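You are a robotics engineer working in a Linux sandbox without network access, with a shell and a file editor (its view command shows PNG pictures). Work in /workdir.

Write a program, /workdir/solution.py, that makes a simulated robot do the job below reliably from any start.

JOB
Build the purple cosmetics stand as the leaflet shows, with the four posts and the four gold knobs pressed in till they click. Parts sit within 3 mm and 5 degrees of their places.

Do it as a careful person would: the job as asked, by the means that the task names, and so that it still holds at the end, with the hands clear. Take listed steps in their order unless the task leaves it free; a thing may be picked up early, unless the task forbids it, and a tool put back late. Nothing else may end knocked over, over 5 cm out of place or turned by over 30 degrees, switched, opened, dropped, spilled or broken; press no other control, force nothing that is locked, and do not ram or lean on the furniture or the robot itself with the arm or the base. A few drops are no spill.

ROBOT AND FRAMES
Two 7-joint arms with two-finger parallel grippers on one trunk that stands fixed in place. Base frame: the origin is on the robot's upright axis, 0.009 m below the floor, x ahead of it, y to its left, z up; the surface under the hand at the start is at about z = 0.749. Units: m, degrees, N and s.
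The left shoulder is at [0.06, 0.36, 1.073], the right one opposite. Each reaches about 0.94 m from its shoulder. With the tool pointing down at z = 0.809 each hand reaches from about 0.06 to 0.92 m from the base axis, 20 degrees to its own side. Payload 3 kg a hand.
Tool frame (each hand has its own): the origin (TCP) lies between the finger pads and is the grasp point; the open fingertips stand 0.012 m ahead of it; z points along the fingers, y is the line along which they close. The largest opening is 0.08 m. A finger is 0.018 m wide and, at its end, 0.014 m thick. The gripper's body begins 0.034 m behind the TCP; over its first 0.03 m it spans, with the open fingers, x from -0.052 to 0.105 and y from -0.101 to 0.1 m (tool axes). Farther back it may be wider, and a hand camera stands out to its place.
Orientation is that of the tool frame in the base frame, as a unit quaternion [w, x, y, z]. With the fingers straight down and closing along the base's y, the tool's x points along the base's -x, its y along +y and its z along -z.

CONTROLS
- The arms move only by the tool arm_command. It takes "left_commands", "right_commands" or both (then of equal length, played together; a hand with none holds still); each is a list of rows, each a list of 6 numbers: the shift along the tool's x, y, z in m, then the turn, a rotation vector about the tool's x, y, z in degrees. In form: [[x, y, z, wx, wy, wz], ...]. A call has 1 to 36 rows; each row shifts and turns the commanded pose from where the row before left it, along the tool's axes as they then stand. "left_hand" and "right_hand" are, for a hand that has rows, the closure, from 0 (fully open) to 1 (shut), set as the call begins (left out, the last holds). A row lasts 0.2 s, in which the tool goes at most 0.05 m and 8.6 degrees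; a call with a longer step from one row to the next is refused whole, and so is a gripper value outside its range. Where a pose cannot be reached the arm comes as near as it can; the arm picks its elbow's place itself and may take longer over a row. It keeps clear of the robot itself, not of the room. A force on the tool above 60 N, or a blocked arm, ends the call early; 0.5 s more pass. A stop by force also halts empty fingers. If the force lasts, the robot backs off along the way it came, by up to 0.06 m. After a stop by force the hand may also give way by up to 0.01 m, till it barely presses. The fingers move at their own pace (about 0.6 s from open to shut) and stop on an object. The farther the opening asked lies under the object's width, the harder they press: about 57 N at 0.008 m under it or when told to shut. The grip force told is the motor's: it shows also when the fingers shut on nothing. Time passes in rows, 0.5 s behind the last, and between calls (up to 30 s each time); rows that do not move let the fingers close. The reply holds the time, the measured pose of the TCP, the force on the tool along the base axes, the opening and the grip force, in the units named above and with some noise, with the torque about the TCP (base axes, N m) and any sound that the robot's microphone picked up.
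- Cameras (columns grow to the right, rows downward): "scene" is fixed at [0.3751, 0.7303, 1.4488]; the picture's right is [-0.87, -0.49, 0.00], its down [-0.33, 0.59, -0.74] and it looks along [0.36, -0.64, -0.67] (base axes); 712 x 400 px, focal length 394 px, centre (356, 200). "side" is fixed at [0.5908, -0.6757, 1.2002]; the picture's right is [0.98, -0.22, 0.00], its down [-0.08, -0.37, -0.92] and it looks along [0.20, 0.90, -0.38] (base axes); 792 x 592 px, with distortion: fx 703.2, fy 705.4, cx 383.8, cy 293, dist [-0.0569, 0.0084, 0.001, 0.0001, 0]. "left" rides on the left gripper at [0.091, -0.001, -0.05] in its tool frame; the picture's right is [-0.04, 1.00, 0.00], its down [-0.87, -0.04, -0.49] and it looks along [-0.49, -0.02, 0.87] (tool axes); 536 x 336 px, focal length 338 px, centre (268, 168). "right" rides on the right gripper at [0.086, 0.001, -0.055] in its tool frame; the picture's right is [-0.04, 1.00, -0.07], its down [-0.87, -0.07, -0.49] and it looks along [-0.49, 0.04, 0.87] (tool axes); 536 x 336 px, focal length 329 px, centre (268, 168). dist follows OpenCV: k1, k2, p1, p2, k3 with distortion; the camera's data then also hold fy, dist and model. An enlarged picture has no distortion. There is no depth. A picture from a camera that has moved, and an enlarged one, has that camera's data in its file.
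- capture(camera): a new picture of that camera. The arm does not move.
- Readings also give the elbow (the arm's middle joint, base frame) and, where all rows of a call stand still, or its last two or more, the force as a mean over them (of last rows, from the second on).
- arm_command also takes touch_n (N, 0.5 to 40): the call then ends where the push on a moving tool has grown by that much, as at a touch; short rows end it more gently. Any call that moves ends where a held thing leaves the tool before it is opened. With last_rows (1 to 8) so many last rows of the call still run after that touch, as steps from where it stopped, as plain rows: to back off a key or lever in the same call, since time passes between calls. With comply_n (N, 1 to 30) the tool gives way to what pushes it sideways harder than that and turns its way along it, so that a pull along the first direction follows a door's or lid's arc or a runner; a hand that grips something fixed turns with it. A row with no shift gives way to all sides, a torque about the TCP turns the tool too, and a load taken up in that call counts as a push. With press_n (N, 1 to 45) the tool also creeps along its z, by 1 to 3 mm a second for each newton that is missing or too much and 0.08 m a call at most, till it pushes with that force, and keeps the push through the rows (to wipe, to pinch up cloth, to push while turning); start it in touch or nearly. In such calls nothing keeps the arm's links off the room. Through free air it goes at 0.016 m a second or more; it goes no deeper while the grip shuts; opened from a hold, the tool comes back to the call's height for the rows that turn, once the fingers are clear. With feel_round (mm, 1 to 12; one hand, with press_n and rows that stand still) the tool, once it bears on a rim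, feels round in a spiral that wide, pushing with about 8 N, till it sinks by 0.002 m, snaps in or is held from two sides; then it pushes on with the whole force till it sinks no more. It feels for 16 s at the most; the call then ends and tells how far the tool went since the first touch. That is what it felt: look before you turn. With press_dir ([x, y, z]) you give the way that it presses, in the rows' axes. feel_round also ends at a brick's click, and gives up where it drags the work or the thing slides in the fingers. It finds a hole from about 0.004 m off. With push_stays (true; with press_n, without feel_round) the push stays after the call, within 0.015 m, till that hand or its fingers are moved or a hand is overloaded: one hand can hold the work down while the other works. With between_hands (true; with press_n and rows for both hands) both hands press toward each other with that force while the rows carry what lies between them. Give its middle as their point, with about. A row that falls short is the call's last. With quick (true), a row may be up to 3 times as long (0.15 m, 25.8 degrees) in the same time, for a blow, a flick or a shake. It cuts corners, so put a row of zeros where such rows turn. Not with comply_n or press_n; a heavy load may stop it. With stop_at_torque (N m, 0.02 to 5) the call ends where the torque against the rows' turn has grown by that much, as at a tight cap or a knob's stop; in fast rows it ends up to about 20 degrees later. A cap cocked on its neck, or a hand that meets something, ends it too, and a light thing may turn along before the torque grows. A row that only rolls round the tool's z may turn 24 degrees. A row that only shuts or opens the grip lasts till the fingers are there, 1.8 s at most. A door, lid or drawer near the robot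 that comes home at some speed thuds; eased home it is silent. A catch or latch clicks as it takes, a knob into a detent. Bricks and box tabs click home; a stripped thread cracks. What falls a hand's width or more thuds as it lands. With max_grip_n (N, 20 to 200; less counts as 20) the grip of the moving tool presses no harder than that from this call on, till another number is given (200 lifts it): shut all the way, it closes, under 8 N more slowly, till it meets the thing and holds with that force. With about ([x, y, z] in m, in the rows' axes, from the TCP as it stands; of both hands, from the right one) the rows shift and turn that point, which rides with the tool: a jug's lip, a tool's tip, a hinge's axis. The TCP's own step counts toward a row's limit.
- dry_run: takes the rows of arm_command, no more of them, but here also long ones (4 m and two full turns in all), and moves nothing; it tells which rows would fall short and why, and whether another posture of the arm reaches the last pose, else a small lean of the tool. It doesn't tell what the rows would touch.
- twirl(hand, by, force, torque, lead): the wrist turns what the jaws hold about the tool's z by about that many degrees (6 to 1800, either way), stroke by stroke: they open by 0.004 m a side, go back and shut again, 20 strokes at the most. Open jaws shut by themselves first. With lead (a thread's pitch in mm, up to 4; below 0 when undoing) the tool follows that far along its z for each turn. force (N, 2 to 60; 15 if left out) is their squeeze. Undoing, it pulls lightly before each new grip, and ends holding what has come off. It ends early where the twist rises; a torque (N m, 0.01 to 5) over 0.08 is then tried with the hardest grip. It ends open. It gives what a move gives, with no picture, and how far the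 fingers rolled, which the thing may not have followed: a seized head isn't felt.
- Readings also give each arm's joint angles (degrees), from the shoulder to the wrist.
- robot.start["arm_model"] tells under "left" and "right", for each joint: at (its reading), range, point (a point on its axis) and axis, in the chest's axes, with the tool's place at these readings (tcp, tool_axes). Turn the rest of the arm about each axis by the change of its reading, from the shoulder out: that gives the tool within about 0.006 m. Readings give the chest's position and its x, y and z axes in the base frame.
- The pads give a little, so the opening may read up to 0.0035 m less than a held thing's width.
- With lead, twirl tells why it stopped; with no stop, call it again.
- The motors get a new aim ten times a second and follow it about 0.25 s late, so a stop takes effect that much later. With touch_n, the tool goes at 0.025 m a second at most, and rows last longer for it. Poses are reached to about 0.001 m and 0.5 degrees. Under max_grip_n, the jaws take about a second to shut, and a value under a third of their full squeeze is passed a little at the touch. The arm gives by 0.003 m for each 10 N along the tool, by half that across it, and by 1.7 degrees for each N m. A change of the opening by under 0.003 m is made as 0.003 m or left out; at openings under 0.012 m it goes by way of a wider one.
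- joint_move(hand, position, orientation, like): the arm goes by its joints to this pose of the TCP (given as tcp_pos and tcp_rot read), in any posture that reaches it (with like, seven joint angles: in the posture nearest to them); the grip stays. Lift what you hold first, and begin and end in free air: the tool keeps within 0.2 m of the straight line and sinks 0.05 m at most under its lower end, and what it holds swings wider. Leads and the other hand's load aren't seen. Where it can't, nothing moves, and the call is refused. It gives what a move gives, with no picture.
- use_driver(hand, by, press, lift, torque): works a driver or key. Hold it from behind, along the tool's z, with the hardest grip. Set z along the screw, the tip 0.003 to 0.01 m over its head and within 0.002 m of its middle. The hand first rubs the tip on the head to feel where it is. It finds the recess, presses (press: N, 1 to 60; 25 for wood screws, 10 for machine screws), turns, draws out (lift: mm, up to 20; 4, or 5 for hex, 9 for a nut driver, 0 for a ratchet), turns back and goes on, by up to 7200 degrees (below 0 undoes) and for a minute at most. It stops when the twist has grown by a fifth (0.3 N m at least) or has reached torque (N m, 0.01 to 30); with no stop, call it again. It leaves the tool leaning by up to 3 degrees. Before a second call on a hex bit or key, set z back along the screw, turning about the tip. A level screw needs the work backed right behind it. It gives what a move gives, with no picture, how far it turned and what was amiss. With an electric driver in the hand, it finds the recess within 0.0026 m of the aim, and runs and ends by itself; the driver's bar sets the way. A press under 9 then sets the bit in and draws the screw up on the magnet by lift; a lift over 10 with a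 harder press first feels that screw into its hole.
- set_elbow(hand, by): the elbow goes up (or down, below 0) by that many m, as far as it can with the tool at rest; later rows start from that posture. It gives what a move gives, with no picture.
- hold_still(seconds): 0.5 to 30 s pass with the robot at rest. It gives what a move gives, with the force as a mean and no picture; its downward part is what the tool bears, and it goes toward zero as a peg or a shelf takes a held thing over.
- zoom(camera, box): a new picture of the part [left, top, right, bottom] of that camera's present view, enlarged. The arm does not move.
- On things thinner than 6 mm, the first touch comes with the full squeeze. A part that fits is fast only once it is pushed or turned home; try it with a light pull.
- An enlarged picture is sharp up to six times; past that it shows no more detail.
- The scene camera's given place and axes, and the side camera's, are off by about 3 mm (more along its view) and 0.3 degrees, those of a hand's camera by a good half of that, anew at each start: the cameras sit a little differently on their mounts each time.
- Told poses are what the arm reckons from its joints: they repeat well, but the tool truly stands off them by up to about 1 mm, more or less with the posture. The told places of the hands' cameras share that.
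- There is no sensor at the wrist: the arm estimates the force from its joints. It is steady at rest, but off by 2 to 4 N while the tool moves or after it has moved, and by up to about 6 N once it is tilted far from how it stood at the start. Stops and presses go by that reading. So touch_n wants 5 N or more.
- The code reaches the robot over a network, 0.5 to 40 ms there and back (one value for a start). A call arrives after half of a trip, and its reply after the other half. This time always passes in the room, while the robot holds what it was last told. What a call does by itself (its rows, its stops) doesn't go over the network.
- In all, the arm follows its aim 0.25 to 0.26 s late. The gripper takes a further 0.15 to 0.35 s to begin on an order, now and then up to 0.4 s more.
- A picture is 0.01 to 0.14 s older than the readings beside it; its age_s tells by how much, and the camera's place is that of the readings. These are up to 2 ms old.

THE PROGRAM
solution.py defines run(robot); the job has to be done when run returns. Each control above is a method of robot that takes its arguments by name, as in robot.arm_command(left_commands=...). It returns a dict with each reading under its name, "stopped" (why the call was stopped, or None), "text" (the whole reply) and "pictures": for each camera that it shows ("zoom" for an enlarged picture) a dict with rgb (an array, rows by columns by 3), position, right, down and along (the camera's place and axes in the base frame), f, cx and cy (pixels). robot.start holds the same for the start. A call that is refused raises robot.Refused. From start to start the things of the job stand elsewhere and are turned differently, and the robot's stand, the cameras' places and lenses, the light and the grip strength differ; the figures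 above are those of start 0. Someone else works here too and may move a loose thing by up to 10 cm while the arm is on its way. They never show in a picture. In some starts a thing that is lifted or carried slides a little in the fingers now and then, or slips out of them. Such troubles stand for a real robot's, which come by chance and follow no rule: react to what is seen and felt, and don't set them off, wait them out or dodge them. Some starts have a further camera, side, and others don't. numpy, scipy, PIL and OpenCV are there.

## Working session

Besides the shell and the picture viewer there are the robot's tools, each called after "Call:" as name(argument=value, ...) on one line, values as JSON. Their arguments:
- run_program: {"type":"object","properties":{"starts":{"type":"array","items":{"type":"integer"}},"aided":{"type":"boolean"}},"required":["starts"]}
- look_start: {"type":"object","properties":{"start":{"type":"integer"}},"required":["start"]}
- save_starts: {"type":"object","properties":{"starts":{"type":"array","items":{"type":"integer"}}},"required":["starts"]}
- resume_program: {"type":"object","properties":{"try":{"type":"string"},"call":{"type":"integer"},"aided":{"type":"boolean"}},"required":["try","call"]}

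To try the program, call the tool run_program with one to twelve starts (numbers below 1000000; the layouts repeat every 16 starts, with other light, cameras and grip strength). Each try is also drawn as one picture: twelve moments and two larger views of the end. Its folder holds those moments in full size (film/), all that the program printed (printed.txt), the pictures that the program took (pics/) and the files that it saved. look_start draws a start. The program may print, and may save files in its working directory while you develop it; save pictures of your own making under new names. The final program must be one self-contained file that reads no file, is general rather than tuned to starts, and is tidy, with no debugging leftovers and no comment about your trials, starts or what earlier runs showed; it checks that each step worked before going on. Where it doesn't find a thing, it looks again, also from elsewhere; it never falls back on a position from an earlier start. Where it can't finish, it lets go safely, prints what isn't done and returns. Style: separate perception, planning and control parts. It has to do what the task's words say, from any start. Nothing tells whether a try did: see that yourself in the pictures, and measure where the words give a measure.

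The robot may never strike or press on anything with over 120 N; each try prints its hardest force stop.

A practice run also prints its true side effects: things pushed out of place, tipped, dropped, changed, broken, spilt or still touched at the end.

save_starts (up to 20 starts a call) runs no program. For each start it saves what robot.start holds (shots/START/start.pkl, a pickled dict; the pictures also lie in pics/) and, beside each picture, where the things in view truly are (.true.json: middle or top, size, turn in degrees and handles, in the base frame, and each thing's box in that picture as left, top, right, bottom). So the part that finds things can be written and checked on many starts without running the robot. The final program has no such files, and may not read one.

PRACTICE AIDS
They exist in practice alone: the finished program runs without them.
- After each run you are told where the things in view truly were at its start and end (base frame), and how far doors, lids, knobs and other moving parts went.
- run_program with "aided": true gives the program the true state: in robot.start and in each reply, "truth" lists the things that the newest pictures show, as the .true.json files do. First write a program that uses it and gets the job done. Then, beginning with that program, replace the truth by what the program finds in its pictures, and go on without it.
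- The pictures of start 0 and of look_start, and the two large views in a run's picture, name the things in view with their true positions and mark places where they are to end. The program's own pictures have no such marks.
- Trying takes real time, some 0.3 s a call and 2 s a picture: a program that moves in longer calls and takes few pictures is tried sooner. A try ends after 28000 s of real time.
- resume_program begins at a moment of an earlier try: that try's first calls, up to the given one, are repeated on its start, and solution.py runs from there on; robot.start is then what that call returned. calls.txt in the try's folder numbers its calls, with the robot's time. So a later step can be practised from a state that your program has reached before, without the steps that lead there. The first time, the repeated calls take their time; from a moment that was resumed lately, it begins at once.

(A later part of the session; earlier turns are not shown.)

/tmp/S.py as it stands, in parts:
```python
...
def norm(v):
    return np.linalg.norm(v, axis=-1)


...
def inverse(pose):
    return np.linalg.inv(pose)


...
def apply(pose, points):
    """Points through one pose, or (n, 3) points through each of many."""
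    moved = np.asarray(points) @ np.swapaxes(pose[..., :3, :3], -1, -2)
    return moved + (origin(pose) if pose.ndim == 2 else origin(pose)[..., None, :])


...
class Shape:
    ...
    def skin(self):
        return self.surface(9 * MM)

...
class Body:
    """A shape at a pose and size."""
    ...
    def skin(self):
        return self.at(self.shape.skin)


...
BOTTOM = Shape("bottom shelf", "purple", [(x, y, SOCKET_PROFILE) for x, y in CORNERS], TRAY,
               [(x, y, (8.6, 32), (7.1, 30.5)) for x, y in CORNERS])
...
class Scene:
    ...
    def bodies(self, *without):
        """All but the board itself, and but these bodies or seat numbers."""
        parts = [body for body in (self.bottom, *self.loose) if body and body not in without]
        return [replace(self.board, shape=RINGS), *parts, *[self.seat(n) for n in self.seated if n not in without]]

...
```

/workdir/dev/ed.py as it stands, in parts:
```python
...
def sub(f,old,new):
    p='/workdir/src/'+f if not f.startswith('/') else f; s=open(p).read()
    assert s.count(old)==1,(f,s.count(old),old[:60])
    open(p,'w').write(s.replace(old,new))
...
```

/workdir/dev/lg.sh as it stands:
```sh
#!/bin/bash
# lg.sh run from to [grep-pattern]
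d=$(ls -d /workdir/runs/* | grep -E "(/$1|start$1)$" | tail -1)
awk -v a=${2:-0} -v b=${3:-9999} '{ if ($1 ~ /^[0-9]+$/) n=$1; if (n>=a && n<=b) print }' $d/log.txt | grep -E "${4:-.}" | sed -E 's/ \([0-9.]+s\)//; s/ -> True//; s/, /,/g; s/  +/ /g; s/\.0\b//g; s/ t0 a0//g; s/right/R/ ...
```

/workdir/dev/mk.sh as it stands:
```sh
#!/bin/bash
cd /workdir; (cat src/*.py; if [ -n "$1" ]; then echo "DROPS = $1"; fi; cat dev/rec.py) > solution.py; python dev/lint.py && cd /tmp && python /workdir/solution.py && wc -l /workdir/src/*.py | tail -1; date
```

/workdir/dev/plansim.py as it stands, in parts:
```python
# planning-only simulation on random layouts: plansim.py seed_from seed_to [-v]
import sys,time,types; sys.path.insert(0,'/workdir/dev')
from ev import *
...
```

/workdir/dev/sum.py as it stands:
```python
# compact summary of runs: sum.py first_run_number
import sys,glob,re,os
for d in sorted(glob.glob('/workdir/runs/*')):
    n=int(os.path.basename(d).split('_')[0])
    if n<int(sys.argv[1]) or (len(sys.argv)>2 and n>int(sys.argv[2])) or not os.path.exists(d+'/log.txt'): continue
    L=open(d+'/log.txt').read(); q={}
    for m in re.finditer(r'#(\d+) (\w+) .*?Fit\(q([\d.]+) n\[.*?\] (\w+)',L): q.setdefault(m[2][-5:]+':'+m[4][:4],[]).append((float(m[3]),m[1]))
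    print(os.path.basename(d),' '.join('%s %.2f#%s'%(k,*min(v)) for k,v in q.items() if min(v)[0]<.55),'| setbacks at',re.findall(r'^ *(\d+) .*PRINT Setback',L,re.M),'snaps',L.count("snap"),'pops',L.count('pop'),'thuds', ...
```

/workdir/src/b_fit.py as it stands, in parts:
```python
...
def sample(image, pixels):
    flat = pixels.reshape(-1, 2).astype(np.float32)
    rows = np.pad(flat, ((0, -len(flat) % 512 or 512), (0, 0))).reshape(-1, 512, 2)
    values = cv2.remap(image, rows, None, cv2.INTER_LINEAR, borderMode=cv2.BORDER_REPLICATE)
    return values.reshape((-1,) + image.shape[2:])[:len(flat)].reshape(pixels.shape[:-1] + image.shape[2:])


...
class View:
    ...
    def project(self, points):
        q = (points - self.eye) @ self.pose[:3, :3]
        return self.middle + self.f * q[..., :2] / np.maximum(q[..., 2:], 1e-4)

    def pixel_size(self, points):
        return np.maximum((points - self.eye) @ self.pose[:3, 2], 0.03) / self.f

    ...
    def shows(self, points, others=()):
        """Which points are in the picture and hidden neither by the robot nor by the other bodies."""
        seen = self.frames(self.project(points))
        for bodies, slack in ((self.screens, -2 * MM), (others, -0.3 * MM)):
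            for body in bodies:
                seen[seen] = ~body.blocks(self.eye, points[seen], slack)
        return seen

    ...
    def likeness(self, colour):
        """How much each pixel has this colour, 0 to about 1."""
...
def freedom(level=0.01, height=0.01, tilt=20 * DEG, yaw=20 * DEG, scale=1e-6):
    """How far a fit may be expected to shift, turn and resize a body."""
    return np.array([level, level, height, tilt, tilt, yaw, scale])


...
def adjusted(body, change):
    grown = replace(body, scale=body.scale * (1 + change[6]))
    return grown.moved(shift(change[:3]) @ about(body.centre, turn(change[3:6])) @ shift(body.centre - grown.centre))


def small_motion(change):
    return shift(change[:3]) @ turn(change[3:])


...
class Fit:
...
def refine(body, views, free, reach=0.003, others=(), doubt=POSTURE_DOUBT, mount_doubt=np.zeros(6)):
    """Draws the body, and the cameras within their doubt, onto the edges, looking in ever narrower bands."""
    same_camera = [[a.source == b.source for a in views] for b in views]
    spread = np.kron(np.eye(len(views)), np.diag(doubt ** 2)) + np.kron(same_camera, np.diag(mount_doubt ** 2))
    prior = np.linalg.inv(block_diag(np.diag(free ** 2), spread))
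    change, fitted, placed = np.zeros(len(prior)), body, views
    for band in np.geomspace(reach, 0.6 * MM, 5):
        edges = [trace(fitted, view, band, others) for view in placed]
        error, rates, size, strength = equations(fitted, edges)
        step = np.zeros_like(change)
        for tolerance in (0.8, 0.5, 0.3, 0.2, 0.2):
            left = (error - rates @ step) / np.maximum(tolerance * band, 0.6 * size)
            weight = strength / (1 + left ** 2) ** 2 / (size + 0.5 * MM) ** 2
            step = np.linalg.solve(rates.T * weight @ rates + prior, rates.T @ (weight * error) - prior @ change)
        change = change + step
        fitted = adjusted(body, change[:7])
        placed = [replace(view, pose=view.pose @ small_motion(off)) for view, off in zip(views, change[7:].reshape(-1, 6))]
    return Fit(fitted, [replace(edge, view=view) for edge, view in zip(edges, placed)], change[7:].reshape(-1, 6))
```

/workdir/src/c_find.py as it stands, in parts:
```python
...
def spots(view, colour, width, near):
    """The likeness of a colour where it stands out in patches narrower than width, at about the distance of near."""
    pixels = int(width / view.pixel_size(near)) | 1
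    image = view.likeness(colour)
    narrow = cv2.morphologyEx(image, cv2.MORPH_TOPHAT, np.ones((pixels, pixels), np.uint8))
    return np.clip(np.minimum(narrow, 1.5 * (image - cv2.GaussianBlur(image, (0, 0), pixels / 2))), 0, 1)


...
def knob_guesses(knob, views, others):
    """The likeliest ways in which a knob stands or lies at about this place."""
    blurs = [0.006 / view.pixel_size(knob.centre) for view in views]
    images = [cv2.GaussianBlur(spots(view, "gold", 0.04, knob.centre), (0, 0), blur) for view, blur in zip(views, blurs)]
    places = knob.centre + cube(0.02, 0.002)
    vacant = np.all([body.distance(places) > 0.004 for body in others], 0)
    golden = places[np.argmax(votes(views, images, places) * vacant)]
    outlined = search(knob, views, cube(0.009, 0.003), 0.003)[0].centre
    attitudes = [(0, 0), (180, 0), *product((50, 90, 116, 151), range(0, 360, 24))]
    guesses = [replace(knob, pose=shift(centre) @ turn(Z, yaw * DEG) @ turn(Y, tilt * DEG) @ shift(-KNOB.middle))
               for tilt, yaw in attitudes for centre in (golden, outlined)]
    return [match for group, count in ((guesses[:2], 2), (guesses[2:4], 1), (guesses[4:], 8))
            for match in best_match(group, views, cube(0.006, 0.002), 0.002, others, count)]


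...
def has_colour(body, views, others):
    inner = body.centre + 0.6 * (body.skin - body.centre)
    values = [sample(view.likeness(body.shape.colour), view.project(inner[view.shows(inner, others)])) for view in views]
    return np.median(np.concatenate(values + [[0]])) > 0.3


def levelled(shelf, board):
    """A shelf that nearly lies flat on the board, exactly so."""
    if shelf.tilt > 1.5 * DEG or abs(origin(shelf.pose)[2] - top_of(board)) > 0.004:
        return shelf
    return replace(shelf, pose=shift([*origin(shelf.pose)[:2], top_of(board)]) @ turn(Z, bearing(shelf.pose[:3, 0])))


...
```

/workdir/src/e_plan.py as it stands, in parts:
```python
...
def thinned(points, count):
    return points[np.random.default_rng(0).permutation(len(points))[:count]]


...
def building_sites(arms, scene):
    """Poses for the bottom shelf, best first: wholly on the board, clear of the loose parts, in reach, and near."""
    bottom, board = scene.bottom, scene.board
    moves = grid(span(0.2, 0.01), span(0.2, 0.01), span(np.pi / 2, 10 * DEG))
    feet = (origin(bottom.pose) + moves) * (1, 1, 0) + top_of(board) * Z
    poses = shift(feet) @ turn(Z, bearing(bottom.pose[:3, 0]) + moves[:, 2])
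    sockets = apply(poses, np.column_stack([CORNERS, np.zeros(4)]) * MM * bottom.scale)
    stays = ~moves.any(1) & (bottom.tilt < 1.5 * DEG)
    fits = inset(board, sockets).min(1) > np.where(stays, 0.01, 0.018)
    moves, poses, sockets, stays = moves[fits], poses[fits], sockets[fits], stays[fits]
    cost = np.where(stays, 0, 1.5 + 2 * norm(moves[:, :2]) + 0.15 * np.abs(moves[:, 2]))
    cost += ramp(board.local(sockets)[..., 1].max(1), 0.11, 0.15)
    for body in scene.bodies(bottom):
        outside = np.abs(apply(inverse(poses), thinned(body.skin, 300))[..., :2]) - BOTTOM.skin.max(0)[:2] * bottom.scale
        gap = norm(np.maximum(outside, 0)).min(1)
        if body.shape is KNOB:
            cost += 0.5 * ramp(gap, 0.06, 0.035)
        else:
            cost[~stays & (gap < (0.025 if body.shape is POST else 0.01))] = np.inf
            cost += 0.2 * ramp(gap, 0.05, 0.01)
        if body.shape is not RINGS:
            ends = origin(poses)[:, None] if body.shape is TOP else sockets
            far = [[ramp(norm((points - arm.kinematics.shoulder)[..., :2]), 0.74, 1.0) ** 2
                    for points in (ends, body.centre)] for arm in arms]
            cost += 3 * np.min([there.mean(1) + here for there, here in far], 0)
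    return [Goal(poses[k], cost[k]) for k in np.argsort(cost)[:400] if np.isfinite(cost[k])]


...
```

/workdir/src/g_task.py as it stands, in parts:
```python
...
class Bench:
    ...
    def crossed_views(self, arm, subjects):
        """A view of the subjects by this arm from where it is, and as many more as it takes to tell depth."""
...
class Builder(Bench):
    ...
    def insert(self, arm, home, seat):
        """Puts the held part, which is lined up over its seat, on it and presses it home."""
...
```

```bash
cd /workdir && cat dev/lint.py; awk 'length>120{print FILENAME": "FNR": "$0}' src/*.py; cat dev/ps.sh
```

```text
import ast,dis,builtins,glob,re,types,sys
src=''.join(open(f).read() for f in sorted(glob.glob('/workdir/src/*.py')))
m=types.ModuleType('m'); sys.modules['m']=m; code=compile(src,'s','exec'); exec(code,m.__dict__); bad=0
def walk(c):
    global bad
    for i in dis.get_instructions(c):
        if i.opname=='LOAD_GLOBAL' and i.argval not in m.__dict__ and not hasattr(builtins,i.argval): print('UNDEFINED',i.argval,'in',c.co_name); bad=1
    for k in c.co_consts:
        if isinstance(k,types.CodeType): walk(k)
walk(code); tree=ast.parse(src)
defs={n.name for n in ast.walk(tree) if isinstance(n,(ast.FunctionDef,ast.ClassDef))}|{n.id for a in tree.body if isinstance(a,ast.Assign) for t in a.targets for n in ast.walk(t) if isinstance(n,ast.Name)}
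stores={n.attr for n in ast.walk(tree) if isinstance(n,ast.Attribute) and isinstance(n.ctx,ast.Store)}|{n.target.id for n in ast.walk(tree) if isinstance(n,ast.AnnAssign)}|{'CELL','CORNER','CELLS'}
loads={n.id for n in ast.walk(tree) if isinstance(n,ast.Name) and isinstance(n.ctx,ast.Load)}|{n.attr for n in ast.walk(tree) if isinstance(n,ast.Attribute) and isinstance(n.ctx,ast.Load)}
un=(defs|stores)-loads-{'run','__init__'}
if un: print('unused',un)
for n in ast.walk(tree):
    if isinstance(n,ast.Attribute) and isinstance(n.value,ast.Name) and n.value.id in('self','arm','scene','view','part','fit','body','transfer','goal','hold') and n.attr not in defs|stores: print('NO ATTR',n.value.id,n.attr,n.lineno); bad=1
if len(sys.argv)>1: print('long',[i+1 for i,l in enumerate(src.split('\n')) if len(l)>120])
sys.exit(bad)
src/b_fit.py: 269:         placed = [replace(view, pose=view.pose @ small_motion(off)) for view, off in zip(views, change[7:].reshape(-1, 6))]
src/c_find.py: 215:     return next((part for part in known if part.shape is guess.shape and norm(part.centre - guess.centre) < 0.008), None)
src/c_find.py: 265:     images = [cv2.GaussianBlur(spots(view, "gold", 0.04, knob.centre), (0, 0), blur) for view, blur in zip(views, blurs)]
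src/c_find.py: 302:     values = [sample(view.likeness(body.shape.colour), view.project(inner[view.shows(inner, others)])) for view in views]
src/c_find.py: 334:         named[shape] = levelled(refine(Body(shape, shelf.pose, board.scale), views, freedom(), 0.005, others).body, board)
src/e_plan.py: 54:     """(Pose, width, cost) of the grips on a round stretch of a part, given in mm, that have enough of it in the pads."""
src/e_plan.py: 355:         outside = np.abs(apply(inverse(poses), thinned(body.skin, 300))[..., :2]) - BOTTOM.skin.max(0)[:2] * bottom.scale
src/g_task.py: 148:             arm.mount_error = arm.mount_error @ small_motion(fit.camera_errors[[v.source == arm.side for v in views]].mean(0))
src/g_task.py: 201:         views = self.crossed_views(arm, [(thinned(part.skin, 60), [base, *around]), (thinned(rims, 60), [part, *around])])
src/g_task.py: 409:         """Takes a loose part of the present step: one that has fallen while seats are to choose from, else a near one."""
#!/bin/bash
cd /workdir; m=$(( ($1+$2)/2 )); (OMP_NUM_THREADS=1 python dev/plansim.py $1 $m $3 > /tmp/a.txt 2>&1 & OMP_NUM_THREADS=1 python dev/plansim.py $m $2 $3 > /tmp/b.txt 2>&1; wait); cat /tmp/a.txt /tmp/b.txt | sed 's/np.float64//g' | grep -E "${G:-FAIL|<|nudge|rror}" | cut -c1-260; cat /tmp/a.txt /tmp/b.txt | grep -c ' ok '
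```

```bash
cd /workdir && cat > /tmp/e.py <<'E'
import sys; sys.path.insert(0,'/workdir/dev')
from ed import *
sub('b_fit.py','''        fitted = adjusted(body, change[:7])
        placed = [replace(view, pose=view.pose @ small_motion(off)) for view, off in zip(views, change[7:].reshape(-1, 6))]
    return Fit(fitted, [replace(edge, view=view) for edge, view in zip(edges, placed)], change[7:].reshape(-1, 6))''',
'''        fitted, camera_errors = adjusted(body, change[:7]), change[7:].reshape(-1, 6)
        placed = [replace(view, pose=view.pose @ small_motion(off)) for view, off in zip(views, camera_errors)]
    return Fit(fitted, [replace(edge, view=view) for edge, view in zip(edges, placed)], camera_errors)''')
sub('c_find.py','''    return next((part for part in known if part.shape is guess.shape and norm(part.centre - guess.centre) < 0.008), None)''',
'''    alike = (part for part in known if part.shape is guess.shape)
    return next((part for part in alike if norm(part.centre - guess.centre) < 0.008), None)''')
sub('c_find.py','''    blurs = [0.006 / view.pixel_size(knob.centre) for view in views]
    images = [cv2.GaussianBlur(spots(view, "gold", 0.04, knob.centre), (0, 0), blur) for view, blur in zip(views, blurs)]
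''','''    images = [cv2.GaussianBlur(spots(view, "gold", 0.04, knob.centre), (0, 0), 0.006 / view.pixel_size(knob.centre))
              for view in views]
''')
sub('c_find.py','''    inner = body.centre + 0.6 * (body.skin - body.centre)
    values = [sample(view.likeness(body.shape.colour), view.project(inner[view.shows(inner, others)])) for view in views]''',
'''    inner, colour = body.centre + 0.6 * (body.skin - body.centre), body.shape.colour
    values = [sample(view.likeness(colour), view.project(inner[view.shows(inner, others)])) for view in views]''')
sub('c_find.py','''        named[shape] = levelled(refine(Body(shape, shelf.pose, board.scale), views, freedom(), 0.005, others).body, board)''',
'''        fit = refine(Body(shape, shelf.pose, board.scale), views, freedom(), 0.005, others)
        named[shape] = levelled(fit.body, board)''')
sub('e_plan.py','''"""(Pose, width, cost) of the grips on a round stretch of a part, given in mm, that have enough of it in the pads."""''',
'''"""(Pose, width, cost) of the grips that have enough of a round stretch of a part (given in mm) in the pads."""''')
sub('e_plan.py','''    for body in scene.bodies(bottom):
        outside = np.abs(apply(inverse(poses), thinned(body.skin, 300))[..., :2]) - BOTTOM.skin.max(0)[:2] * bottom.scale
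''','''    half_size = BOTTOM.skin.max(0)[:2] * bottom.scale
    for body in scene.bodies(bottom):
        outside = np.abs(apply(inverse(poses), thinned(body.skin, 300))[..., :2]) - half_size
''')
sub('g_task.py','''            arm.mount_error = arm.mount_error @ small_motion(fit.camera_errors[[v.source == arm.side for v in views]].mean(0))''',
'''            errors = fit.camera_errors[[view.source == arm.side for view in views]]
            arm.mount_error = arm.mount_error @ small_motion(errors.mean(0))''')
sub('g_task.py','''        views = self.crossed_views(arm, [(thinned(part.skin, 60), [base, *around]), (thinned(rims, 60), [part, *around])])''',
'''        subjects = (thinned(part.skin, 60), [base, *around]), (thinned(rims, 60), [part, *around])
        views = self.crossed_views(arm, subjects)''')
sub('g_task.py','''"""Takes a loose part of the present step: one that has fallen while seats are to choose from, else a near one."""''',
'''"""Takes a loose part of the present step: fallen ones first, while there is a choice of seats."""''')
E
python /tmp/e.py && dev/mk.sh && python dev/lint.py x && time dev/ps.sh 0 48
```

```text
  2287 total
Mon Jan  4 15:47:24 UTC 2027
long []
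Still running in the background as job /tmp/bash_jobs.1000/66cd49f9a779 (pid 7380).
```

```bash
cat /tmp/bash_jobs.1000/66cd49f9a779/stdout /tmp/bash_jobs.1000/66cd49f9a779/stderr; head -5 /tmp/a.txt | cut -c1-300
```

```text
  2287 total
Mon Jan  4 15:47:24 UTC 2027
long []
7 ok 27s Lb*:4.6/l0 nudgeP/l38/73mm 
8 FAIL 39s Lk*:1.1/l0 Rb*:4.7/l7 <no hand can take a knob as it lies> [('b', [-11, -73], (0.641)), ('k', [209, 155], (0.902))]
45 FAIL 15s <no hand can take a knob as it lies> [('b', [20, -7], (0.754)), ('k', [292, 157], (0.846))]
46

real	10m5.815s
user	17m58.485s
sys	0m5.154s
0 ok 13s  
1 ok 17s Rk:3.4/l45 
2 ok 23s Rb*:2.6/l0 
3 ok 16s  
4 ok 61s Lk*:1.4/l0 Lk*:1.1/l15 Rb*:3.5/l8 
```

```bash
cd /workdir; cat dev/plansim.py; cat dev/top.py
```

```text
# planning-only simulation on random layouts: plansim.py seed_from seed_to [-v]
import sys,time,types; sys.path.insert(0,'/workdir/dev')
from ev import *
R=Run('026_start7'); V='-v' in sys.argv
def layout(seed):
    g=np.random.default_rng(seed); u=g.uniform; sc=u(.94,1.04); y=u(-.23,.12)
    board=Body(BOARD,shift([u(.70,.78),y,u(.732,.75)])@turn(Z,(-90+55*y+u(-4,4))*DEG),sc)
    def put(shape,x,y,yaw=0):
        p=apply(board.pose,np.array([x,y,0])*MM); p[2]=ground(board,p) if shape.round else top_of(board); return Body(shape,shift(p)@turn(Z,yaw),sc)
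    rings=replace(board,shape=RINGS); B=[]
    def add(f,gap):
        for _ in range(999):
            b=f(); flat=b.skin*(1,1,0)+(top_of(board)+.003)*Z
            if all(o.distance(flat).min()>gap for o in B) and rings.distance(flat).min()>0.001 and (not b.shape.round or abs(inset(board,b.centre)+.004)>.009): B.append(b); return
    add(lambda:put(BOTTOM,u(-35,35),u(-110,20),u(0,7)),0); add(lambda:put(TOP,u(-290,-190),u(-60,30),u(0,7)),.004)
    for x,y in product((160,230),(0,80)): add(lambda:put(POST,x*sc+u(-33,33),y*sc+u(-33,33)),.004)
    for _ in range(4): add(lambda:put(KNOB,*([u(-120,250),u(-180,-80)] if u()<.4 else [u(200,375),u(-170,170)])),.004)
    return Scene(board,B[0],B[1:])
def pushed(part,d):
    if part.shape is KNOB: return part.moved(shift(d.move))
    sg=np.sign((origin(d.start)-part.centre)@part.axis); a=part.axis*sg; end=part.centre+.06*a+.8*d.move; a2=unit(end-(part.centre-.03*a))
    return part.moved(shift(end-.06*a2-part.centre)@about(part.centre,turn(swing(a,a2))))
class Sim(Builder):
    def __init__(s,scene):
        s.link=types.SimpleNamespace(clicks=8); s.arms=R[44][0]; s.scene=scene; s.in_doubt=False; s.confirmed=[]; s.log=[]
        s.transfer=s.site=s.aim=None; s.site_ready=False; s.clicked=set(); s.silent_presses=Counter()
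        for a in s.arms:
            def setpose(p,a=a): a.link.readings[a.side+'_tcp_pos']=origin(p); a.link.readings[a.side+'_tcp_rot']=np.roll(Rotation.from_matrix(p[:3,:3]).as_quat(),1)
            def width(w,a=a): a.link.readings[a.side+'_gripper_width']=w
            def open_to(w,a=a,width=width): a.load=None; width(w)
            def press(*x): s.link.clicks+=1
            a.play=lambda poses,setpose=setpose,**k:setpose(poses[-1]); setpose(a.kinematics.parking); a.open_to=open_to; a.press=press; a.force=lambda:np.zeros(3)
            a.grip=lambda width=width:width(s.next.hold.width)
    def unwind(s,arm): pass
    def survey(s): s.in_doubt=False
    def picture(s,arm,focus=None):
        o=s.other(arm); v=arm.sight(arm.pose); return replace(v,screens=v.screens+[hand(o.pose,o.opening)])
    def fetch(s,t):
        s.next=t; s.log.append('%s%s%s:%.1f/l%d'%(t.arm.side[0].upper(),t.part.shape.name[0],'' if t.goal.seat is not None else '*',t.cost,lean_of(t.grasp)/DEG+.5)+('w' if not t.part.shape.round and norm(origin(t.hold.pose)[:2])>0 else '')); super().fetch(t)
    def sight_load(s,arm,goal): return motion_between(arm.load.moved(arm.pose),goal.pose)@arm.pose
    def check_seat(s,arm,seat): pass
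    def drag(s,d):
        s.next=types.SimpleNamespace(hold=types.SimpleNamespace(width=d.opening)); super().drag(d); sc=s.scene; s.log.append('nudge%s/l%d/%dmm'%('K' if d.opening>.03 else 'S' if d.opening>FORK else 'P',lean_of(d.start)/DEG+.5,norm(d.move)*1000+.5))
        if not FORK<d.opening<.03: part=min(sc.loose,key=lambda b:b.distance(origin(d.start))+(not b.shape.round)); sc.loose.remove(part); sc.loose.append(pushed(part,d))
        else: sc.bottom=sc.bottom.moved(shift(d.move))
    def attempt(s,action,*a):
        s.aim=None
        try: action(*a); return True
        except Setback as e:
            s.log.append('<%s>'%e); s.in_doubt=True; s.shun_aim()
            if sum(l[0]=='<' for l in s.log)>=3 or 'no hand' in str(e): raise KeyboardInterrupt
    def stand_clear(s): pass
S.track=lambda body,*a,**k:types.SimpleNamespace(quality=1,body=body); S.print=lambda *a:None
if __name__=='__main__':
  for seed in range(int(sys.argv[1]),int(sys.argv[2])):
    sc=layout(seed); b=Sim(sc); t=time.time()
    try: b.build()
    except KeyboardInterrupt: pass
    odd=[l for l in b.log if V or l[0] in '<n' or '*' in l or 'w' in l or float(l.split(':')[1].split('/')[0])>2.5]
    print(seed,'FAIL' if b.undone() else 'ok','%ds'%(time.time()-t),' '.join(odd),[(p.shape.name[0],(sc.board.local(p.centre)[:2]*sc.board.scale*1000).round().astype(int).tolist(),round(norm((p.centre-b.nearest(p).kinematics.shoulder)[:2]),3)) for p in [sc.bottom]+sc.loose if p and p.shape.name in ('bottom shelf',b.undone()[0])] if b.undone() else '',flush=True)
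from lib import *
def top(scene,part=None,poses=(),opening=.03,k=2):
    t=terrain_of(scene); h=t.height-origin(scene.board.pose)[2]
    im=cv2.applyColorMap(np.clip(np.sqrt(np.maximum(h,0)/.28)*255,0,255).astype(np.uint8),cv2.COLORMAP_VIRIDIS)
    for p in poses: im[t.cells(hand(p,opening).skin)]=(200,200,200)
    if part is not None: im[t.cells(part.at(part.shape.surface(.0013)))]=(0,0,255)
    c=t.cells(scene.board.centre); im=im[c[0]-130:c[0]+110,max(0,c[1]-200):c[1]+180][::-1,::-1]
    return cv2.resize(im,None,fx=k,fy=k,interpolation=cv2.INTER_NEAREST)
```

Call:
run_program(starts=[113,121,129,124,128])

```text
start 113: the program ran to its end; ended at 1093 s after 553 calls; force stops 0; side effects: none; picture: runs/030_start113/film.png
truly, at the start (base frame, m): bottom shelf middle [0.727, 0.003, 0.781], turned 174.0 degrees; top shelf middle [0.737, 0.257, 0.781], turned -153.0 degrees; stand post middle [0.787, -0.109, 0.84], turned -15.0 degrees; stand post middle [0.83, -0.108, 0.84], turned 179.0 degrees; stand post middle [0.791, -0.18, 0.84], turned -59.0 degrees; stand post middle [0.861, -0.192, 0.84], turned -56.0 degrees; post knob middle [0.603, 0.113, 0.777], turned 137.0 degrees; post knob middle [0.943, -0.271, 0.761], turned -60.0 degrees; post knob middle [0.787, -0.325, 0.761], turned 5.0 degrees; post knob middle [0.625, -0.213, 0.777], turned -77.0 degrees; stand board middle [0.756, 0.034, 0.763], turned -84.0 degrees
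truly, at the end (base frame, m): bottom shelf middle [0.727, 0.004, 0.781], turned 174.0 degrees; top shelf middle [0.727, 0.004, 0.906], turned 175.0 degrees; stand post middle [0.636, 0.07, 0.857], turned 28.0 degrees; stand post middle [0.817, -0.063, 0.857], turned -172.0 degrees; stand post middle [0.625, -0.044, 0.857], turned -48.0 degrees; stand post middle [0.829, 0.052, 0.857], turned -86.0 degrees; post knob middle [0.625, -0.044, 0.935], turned -124.0 degrees; post knob middle [0.943, -0.271, 0.761], turned -60.0 degrees; post knob middle [0.817, -0.063, 0.935], turned 22.0 degrees; post knob middle [0.636, 0.07, 0.935], turned -128.0 degrees
Setback: the knob does not look seated.
Setback: no hand can take a knob as it lies.
Setback: no hand can take a knob as it lies.
Setback: no hand can take a knob as it lies.
Setback: no hand can take a knob as it lies.
Setback: no hand can take a knob as it lies.
Setback: no hand can take a knob as it lies.
Setback: no hand can take a knob as it lies.
Setback: no hand can take a knob as it lies.
Setback: no hand can take a knob as it lies.
Setback: no hand can take a knob as it lies.
Not done; still to be put on and pressed home: 1 x knob.

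start 121: the program ran to its end; ended at 1124 s after 709 calls; force stops 0; side effects: none; picture: runs/030_start121/film.png
truly, at the start (base frame, m): bottom shelf middle [0.621, -0.102, 0.775], turned -4.0 degrees; top shelf middle [0.662, 0.211, 0.775], turned 143.0 degrees; stand post middle [0.692, -0.24, 0.836], turned 58.0 degrees; stand post middle [0.8, -0.235, 0.836], turned -25.0 degrees; stand post middle [0.695, -0.32, 0.836], turned -125.0 degrees; stand post middle [0.797, -0.307, 0.836], turned -89.0 degrees; post knob middle [0.632, -0.343, 0.771], turned 78.0 degrees; post knob middle [0.547, -0.216, 0.771], turned -129.0 degrees; post knob middle [0.586, -0.249, 0.771], turned 50.0 degrees; post knob middle [0.824, -0.326, 0.771], turned 162.0 degrees
truly, at the end (base frame, m): bottom shelf middle [0.672, -0.078, 0.775], turned -5.0 degrees; top shelf middle [0.672, -0.078, 0.902], turned 175.0 degrees; stand post middle [0.764, -0.144, 0.852], turned 71.0 degrees; stand post middle [0.774, -0.028, 0.852], turned -26.0 degrees; stand post middle [0.58, -0.012, 0.852], turned -91.0 degrees; stand post middle [0.57, -0.128, 0.852], turned -73.0 degrees; post knob middle [0.57, -0.128, 0.932], turned 156.0 degrees; post knob middle [0.764, -0.144, 0.932], turned 173.0 degrees; post knob middle [0.774, -0.028, 0.932], turned -31.0 degrees; post knob middle [0.58, -0.012, 0.932], turned -105.0 degrees
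Setback: the right hand did not get hold of the knob.
The stand is built.

start 129: the program ran to its end; ended at 1237 s after 544 calls; force stops 0; side effects: none; picture: runs/030_start129/film.png
truly, at the start (base frame, m): bottom shelf middle [0.727, 0.003, 0.781], turned 174.0 degrees; top shelf middle [0.737, 0.257, 0.781], turned -153.0 degrees; stand post middle [0.787, -0.109, 0.84], turned -15.0 degrees; stand post middle [0.83, -0.108, 0.84], turned 179.0 degrees; stand post middle [0.791, -0.18, 0.84], turned -59.0 degrees; stand post middle [0.861, -0.192, 0.84], turned -56.0 degrees; post knob middle [0.603, 0.113, 0.777], turned 137.0 degrees; post knob middle [0.905, -0.279, 0.762], turned -101.0 degrees; post knob middle [0.786, -0.316, 0.761], turned 6.0 degrees; post knob middle [0.625, -0.213, 0.777], turned -77.0 degrees; stand board middle [0.756, 0.034, 0.763], turned -84.0 degrees
truly, at the end (base frame, m): bottom shelf middle [0.718, -0.033, 0.781], turned 174.0 degrees; top shelf middle [0.718, -0.033, 0.906], turned 174.0 degrees; stand post middle [0.628, 0.034, 0.857], turned 28.0 degrees; stand post middle [0.809, -0.1, 0.857], turned -173.0 degrees; stand post middle [0.616, -0.08, 0.857], turned -47.0 degrees; stand post middle [0.82, 0.015, 0.857], turned -88.0 degrees; post knob middle [0.616, -0.08, 0.935], turned 162.0 degrees; post knob middle [0.82, 0.015, 0.935], turned -158.0 degrees; post knob middle [0.809, -0.1, 0.935], turned 19.0 degrees; post knob middle [0.628, 0.034, 0.935], turned -129.0 degrees
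Setback: the right hand did not get hold of the knob.
The stand is built.

start 124: the program ran to its end; ended at 685 s after 389 calls; force stops 0; side effects: none; picture: runs/030_start124/film.png
truly, at the start (base frame, m): bottom shelf middle [0.681, -0.156, 0.779], turned -106.0 degrees; top shelf middle [0.749, 0.047, 0.779], turned -4.0 degrees; stand post middle [0.715, -0.365, 0.839], turned -140.0 degrees; stand post middle [0.796, -0.348, 0.839], turned -83.0 degrees; stand post middle [0.706, -0.409, 0.839], turned 83.0 degrees; stand post middle [0.8, -0.4, 0.839], turned 36.0 degrees; post knob middle [0.563, -0.269, 0.775], turned 41.0 degrees; post knob middle [0.843, -0.446, 0.775], turned -111.0 degrees; post knob middle [0.62, -0.376, 0.775], turned -65.0 degrees; post knob middle [0.528, -0.473, 0.761], turned 133.0 degrees; stand board middle [0.733, -0.175, 0.762], turned -97.0 degrees; perfume box middle [0.671, -0.746, 0.768], turned -144.0 degrees
truly, at the end (base frame, m): bottom shelf middle [0.681, -0.159, 0.779], turned -107.0 degrees; top shelf middle [0.681, -0.159, 0.905], turned 73.0 degrees; stand post middle [0.654, -0.05, 0.855], turned -116.0 degrees; stand post middle [0.764, -0.083, 0.855], turned -81.0 degrees; stand post middle [0.709, -0.268, 0.855], turned 97.0 degrees; stand post middle [0.599, -0.235, 0.855], turned 48.0 degrees; post knob middle [0.764, -0.083, 0.933], turned 62.0 degrees; post knob middle [0.709, -0.268, 0.933], turned -51.0 degrees; post knob middle [0.654, -0.05, 0.933], turned -96.0 degrees; post knob middle [0.599, -0.235, 0.933], turned 154.0 degrees; perfume box middle [0.671, -0.746, 0.768], turned -144.0 degrees
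The stand is built.

start 128: the program ran to its end; ended at 1468 s after 713 calls; force stops 0; side effects: none; picture: runs/030_start128/film.png
truly, at the start (base frame, m): bottom shelf middle [0.747, 0.085, 0.778], turned 98.0 degrees; top shelf middle [0.662, 0.362, 0.776], turned 146.0 degrees; stand post middle [0.767, -0.038, 0.833], turned 163.0 degrees; stand post middle [0.843, -0.051, 0.833], turned 30.0 degrees; stand post middle [0.784, -0.105, 0.833], turned -14.0 degrees; stand post middle [0.856, -0.091, 0.833], turned 120.0 degrees; post knob middle [0.775, -0.161, 0.774], turned 152.0 degrees; post knob middle [0.898, -0.19, 0.76], turned -170.0 degrees; post knob middle [0.604, 0.097, 0.774], turned -69.0 degrees; post knob middle [0.663, -0.014, 0.774], turned 154.0 degrees; stand board middle [0.748, 0.092, 0.761], turned -83.0 degrees
truly, at the end (base frame, m): bottom shelf middle [0.66, 0.049, 0.778], turned 97.0 degrees; top shelf middle [0.66, 0.048, 0.895], turned -83.0 degrees; stand post middle [0.596, 0.131, 0.849], turned -172.0 degrees; stand post middle [0.702, 0.145, 0.849], turned 96.0 degrees; stand post middle [0.619, -0.047, 0.849], turned -5.0 degrees; stand post middle [0.725, -0.034, 0.849], turned 154.0 degrees; post knob middle [0.725, -0.034, 0.922], turned 149.0 degrees; post knob middle [0.756, 0.072, 0.774], turned -169.0 degrees; post knob middle [0.596, 0.131, 0.922], turned -56.0 degrees; post knob middle [0.619, -0.047, 0.922], turned -145.0 degrees
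Setback: the post slipped out of the right hand.
Setback: the post slipped out of the right hand.
Setback: the knob slipped out of the right hand.
Setback: no hand can take a knob as it lies.
Setback: no hand can take a knob as it lies.
Setback: no hand can take a knob as it lies.
Setback: no hand can take a knob as it lies.
Setback: no hand can take a knob as it lies.
Setback: no hand can take a knob as it lies.
Setback: no hand can take a knob as it lies.
Setback: no hand can take a knob as it lies.
Setback: no hand can take a knob as it lies.
Not done; still to be put on and pressed home: 1 x knob.
```

```bash
cd /workdir; W=230 dev/lg.sh 030_start113 0 9999 'plan_|PRINT|drag' | head -40; echo; W=230 dev/lg.sh 030_start128 0 9999 'plan_|PRINT|drag|left the tool' | tail -50 | head -30; python dev/sum.py 30
```

```text
 53 154.4 #12 plan_transfer knob@[602.9,112.4,776] -> Transfer(c1.24 R knob@[602.9,112.4,776] hold[0,0,18] pitch30 op39 grasp P[602.9,112.4,781.7] l30 y-7.5 goal [816,-65,922] seat None)
 53 154.4 #13 plan_transfer post@[790.2,-181.1,839.5] -> Transfer(c0.00 R post@[790.2,-181.1,839.5] hold[0,0,127.1] pitch0 op27 grasp P[790.2,-181.1,890.8] l0 y60 goal [625,-45,780] seat 0)
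 92 221 #21 plan_transfer post@[786.8,-109.6,839.5] -> Transfer(c0.18 R post@[786.8,-109.6,839.5] hold[0,0,127.1] pitch0 op27 grasp P[786.8,-109.6,890.8] l0 y37.5 goal [637,70,780] seat 3)
 128 279.9 #29 plan_transfer post@[830.1,-109.1,839.5] -> Transfer(c0.18 R post@[830.1,-109.1,839.5] hold[0,0,127.1] pitch15 op27 grasp P[830.1,-109.1,890.8] l15 y22.5 goal [816,-63,780] seat 1)
 166 329.7 #37 plan_transfer post@[861,-193,839.5] -> Transfer(c0.71 R post@[861,-193,839.5] hold[0,0,127.1] pitch30 op27 grasp P[861,-193,890.8] l30 y60 goal [829,50,780] seat 2)
 227 426.1 #47 plan_transfer top shelf@[736.7,256,780.1] t0 a26.8 -> Transfer(c0.05 L top shelf@[736.7,256,780.1] t0 a26.8 hold[0,0,23] pitch0 op20 grasp P[736.7,256,786.7] l0 y-63.2 goal [727,3,889] seat 4)
 260 480.6 #55 plan_transfer knob@[786.3,-325.7,760.9] t89.7 a95.1 -> Transfer(c1.64 R knob@[786.3,-325.7,760.9] t89.7 a95.1 hold[-6,0,16] pitch60 op39 grasp P[785.9,-322,767] l29.7 y95.1 goal [818,-63,922] seat 6)
 295 538.3 PRINT Setback: the knob does not look seated.
 377 655.3 #72 plan_transfer knob@[941.5,-271.9,760.9] t89.8 a-150.2 -> None
 377 655.3 #74 plan_transfer knob@[941.5,-271.9,760.9] t89.8 a-150.2 -> None
 377 655.3 #73 plan_relay knob@[941.5,-271.9,760.9] t89.8 a-150.2 -> None
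 377 655.3 #75 plan_transfer knob@[623.8,-213.8,776] -> Transfer(c0.32 R knob@[623.8,-213.8,776] hold[0,0,16] pitch15 op39 grasp P[623.8,-213.8,779.7] l15 y135 goal [639,68,922] seat 8)
 418 720.9 #83 plan_transfer knob@[941.5,-271.9,760.9] t89.8 a-150.2 -> None
 418 720.9 #85 plan_transfer knob@[941.5,-271.9,760.9] t89.8 a-150.2 -> None
 418 720.9 #84 plan_relay knob@[941.5,-271.9,760.9] t89.8 a-150.2 -> None
 418 720.9 #86 plan_transfer knob@[602.9,112.4,776] -> Transfer(c1.24 R knob@[602.9,112.4,776] hold[0,0,18] pitch30 op39 grasp P[602.9,112.4,781.7] l30 y-7.5 goal [626,-45,922] seat 5)
 467 805.8 #96 plan_transfer knob@[941.5,-271.9,760.9] t89.8 a-150.2 -> None
 467 805.8 #98 plan_transfer knob@[941.5,-271.9,760.9] t89.8 a-150.2 -> None
 467 805.8 #97 plan_relay knob@[941.5,-271.9,760.9] t89.8 a-150.2 -> None
 467 805.8 #99 plan_drag knob@[941.5,-271.9,760.9] t89.8 a-150.2 -> None
 467 805.8 PRINT Setback: no hand can take a knob as it lies.
 478 835 #103 plan_transfer knob@[941.5,-271.9,760.9] t89.8 a-150.2 -> None
 478 835 #105 plan_transfer knob@[941.5,-271.9,760.9] t89.8 a-150.2 -> None
 478 835 #104 plan_relay knob@[941.5,-271.9,760.9] t89.8 a-150.2 -> None
 478 835 #106 plan_drag knob@[941.5,-271.9,760.9] t89.8 a-150.2 -> None
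 478 835 PRINT Setback: no hand can take a knob as it lies.
 486 862.4 #110 plan_transfer knob@[941.5,-271.9,760.9] t89.8 a-150.2 -> None
 486 862.4 #112 plan_transfer knob@[941.5,-271.9,760.9] t89.8 a-150.2 -> None
 486 862.4 #111 plan_relay knob@[941.5,-271.9,760.9] t89.8 a-150.2 -> None
 486 862.4 #113 plan_drag knob@[941.5,-271.9,760.9] t89.8 a-150.2 -> None
 486 862.4 PRINT Setback: no hand can take a knob as it lies.
 494 891.2 #117 plan_transfer knob@[941.5,-271.9,760.9] t89.8 a-150.2 -> None
 494 891.2 #119 plan_transfer knob@[941.5,-271.9,760.9] t89.8 a-150.2 -> None
 494 891.2 #118 plan_relay knob@[941.5,-271.9,760.9] t89.8 a-150.2 -> None
 494 891.2 #120 plan_drag knob@[941.5,-271.9,760.9] t89.8 a-150.2 -> None
 494 891.2 PRINT Setback: no hand can take a knob as it lies.
 502 917.1 #124 plan_transfer knob@[941.5,-271.9,760.9] t89.8 a-150.2 -> None
 502 917.1 #126 plan_transfer knob@[941.5,-271.9,760.9] t89.8 a-150.2 -> None
 502 917.1 #125 plan_relay knob@[941.5,-271.9,760.9] t89.8 a-150.2 -> None
 502 917.1 #127 plan_drag knob@[941.5,-271.9,760.9] t89.8 a-150.2 -> None

 595 1139.4 #130 plan_transfer knob@[756.4,72.5,773.5] -> None
 595 1139.4 #129 plan_relay knob@[756.4,72.5,773.5] -> None
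 595 1139.4 #131 plan_drag knob@[756.4,72.5,773.5] -> Drag(R op20 P[661.4,88.3,902] l0 y7.4 by [-0,-40,0])
 595 1139.4 drag Drag(R op20 P[661.4,88.3,902] l0 y7.4 by [-0,-40,0])
 620 1200.2 #136 plan_transfer knob@[756.7,72.1,773.5] -> None
 620 1200.2 #138 plan_transfer knob@[756.7,72.1,773.5] -> None
 620 1200.2 #137 plan_relay knob@[756.7,72.1,773.5] -> None
 620 1200.2 #139 plan_drag knob@[756.7,72.1,773.5] -> None
 620 1200.2 PRINT Setback: no hand can take a knob as it lies.
 629 1225.7 #143 plan_transfer knob@[756.7,72.1,773.5] -> None
 629 1225.7 #145 plan_transfer knob@[756.7,72.1,773.5] -> None
 629 1225.7 #144 plan_relay knob@[756.7,72.1,773.5] -> None
 629 1225.7 #146 plan_drag knob@[756.7,72.1,773.5] -> None
 629 1225.7 PRINT Setback: no hand can take a knob as it lies.
 636 1244.8 #150 plan_transfer knob@[756.7,72.1,773.5] -> None
 636 1244.8 #152 plan_transfer knob@[756.7,72.1,773.5] -> None
 636 1244.8 #151 plan_relay knob@[756.7,72.1,773.5] -> None
 636 1244.8 #153 plan_drag knob@[756.7,72.1,773.5] -> None
 636 1244.8 PRINT Setback: no hand can take a knob as it lies.
 675 1350.2 #166 plan_transfer knob@[756.7,72.1,773.5] -> None
 675 1350.2 #168 plan_transfer knob@[756.7,72.1,773.5] -> None
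 675 1350.2 #167 plan_relay knob@[756.7,72.1,773.5] -> None
 675 1350.2 #169 plan_drag knob@[756.7,72.1,773.5] -> None
 675 1350.2 PRINT Setback: no hand can take a knob as it lies.
 683 1376.8 #173 plan_transfer knob@[756.7,72.1,773.5] -> None
 683 1376.8 #175 plan_transfer knob@[756.7,72.1,773.5] -> None
 683 1376.8 #174 plan_relay knob@[756.7,72.1,773.5] -> None
 683 1376.8 #176 plan_drag knob@[756.7,72.1,773.5] -> None
 683 1376.8 PRINT Setback: no hand can take a knob as it lies.
 690 1395.2 #180 plan_transfer knob@[756.7,72.1,773.5] -> None
030_start113 _hand:knob 0.47#58 | setbacks at ['295', '467', '478', '486', '494', '502', '510', '518', '526', '534', '542'] snaps 7 pops 0 thuds 0 feel 0 tip 5 setdown 0 cpu ['164']
030_start121  | setbacks at ['611'] snaps 8 pops 0 thuds 0 feel 0 tip 11 setdown 1 cpu ['98']
030_start124 track:bott 0.50#47 _hand:knob 0.41#82 | setbacks at [] snaps 8 pops 0 thuds 0 feel 0 tip 0 setdown 0 cpu ['66']
030_start128 osely:knob 0.25#158 | setbacks at ['318', '340', '578', '620', '629', '636', '675', '683', '690', '696', '702', '710'] snaps 7 pops 0 thuds 1 feel 0 tip 2 setdown 3 cpu ['273']
030_start129  | setbacks at ['325'] snaps 8 pops 0 thuds 0 feel 0 tip 2 setdown 1 cpu ['362']
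```

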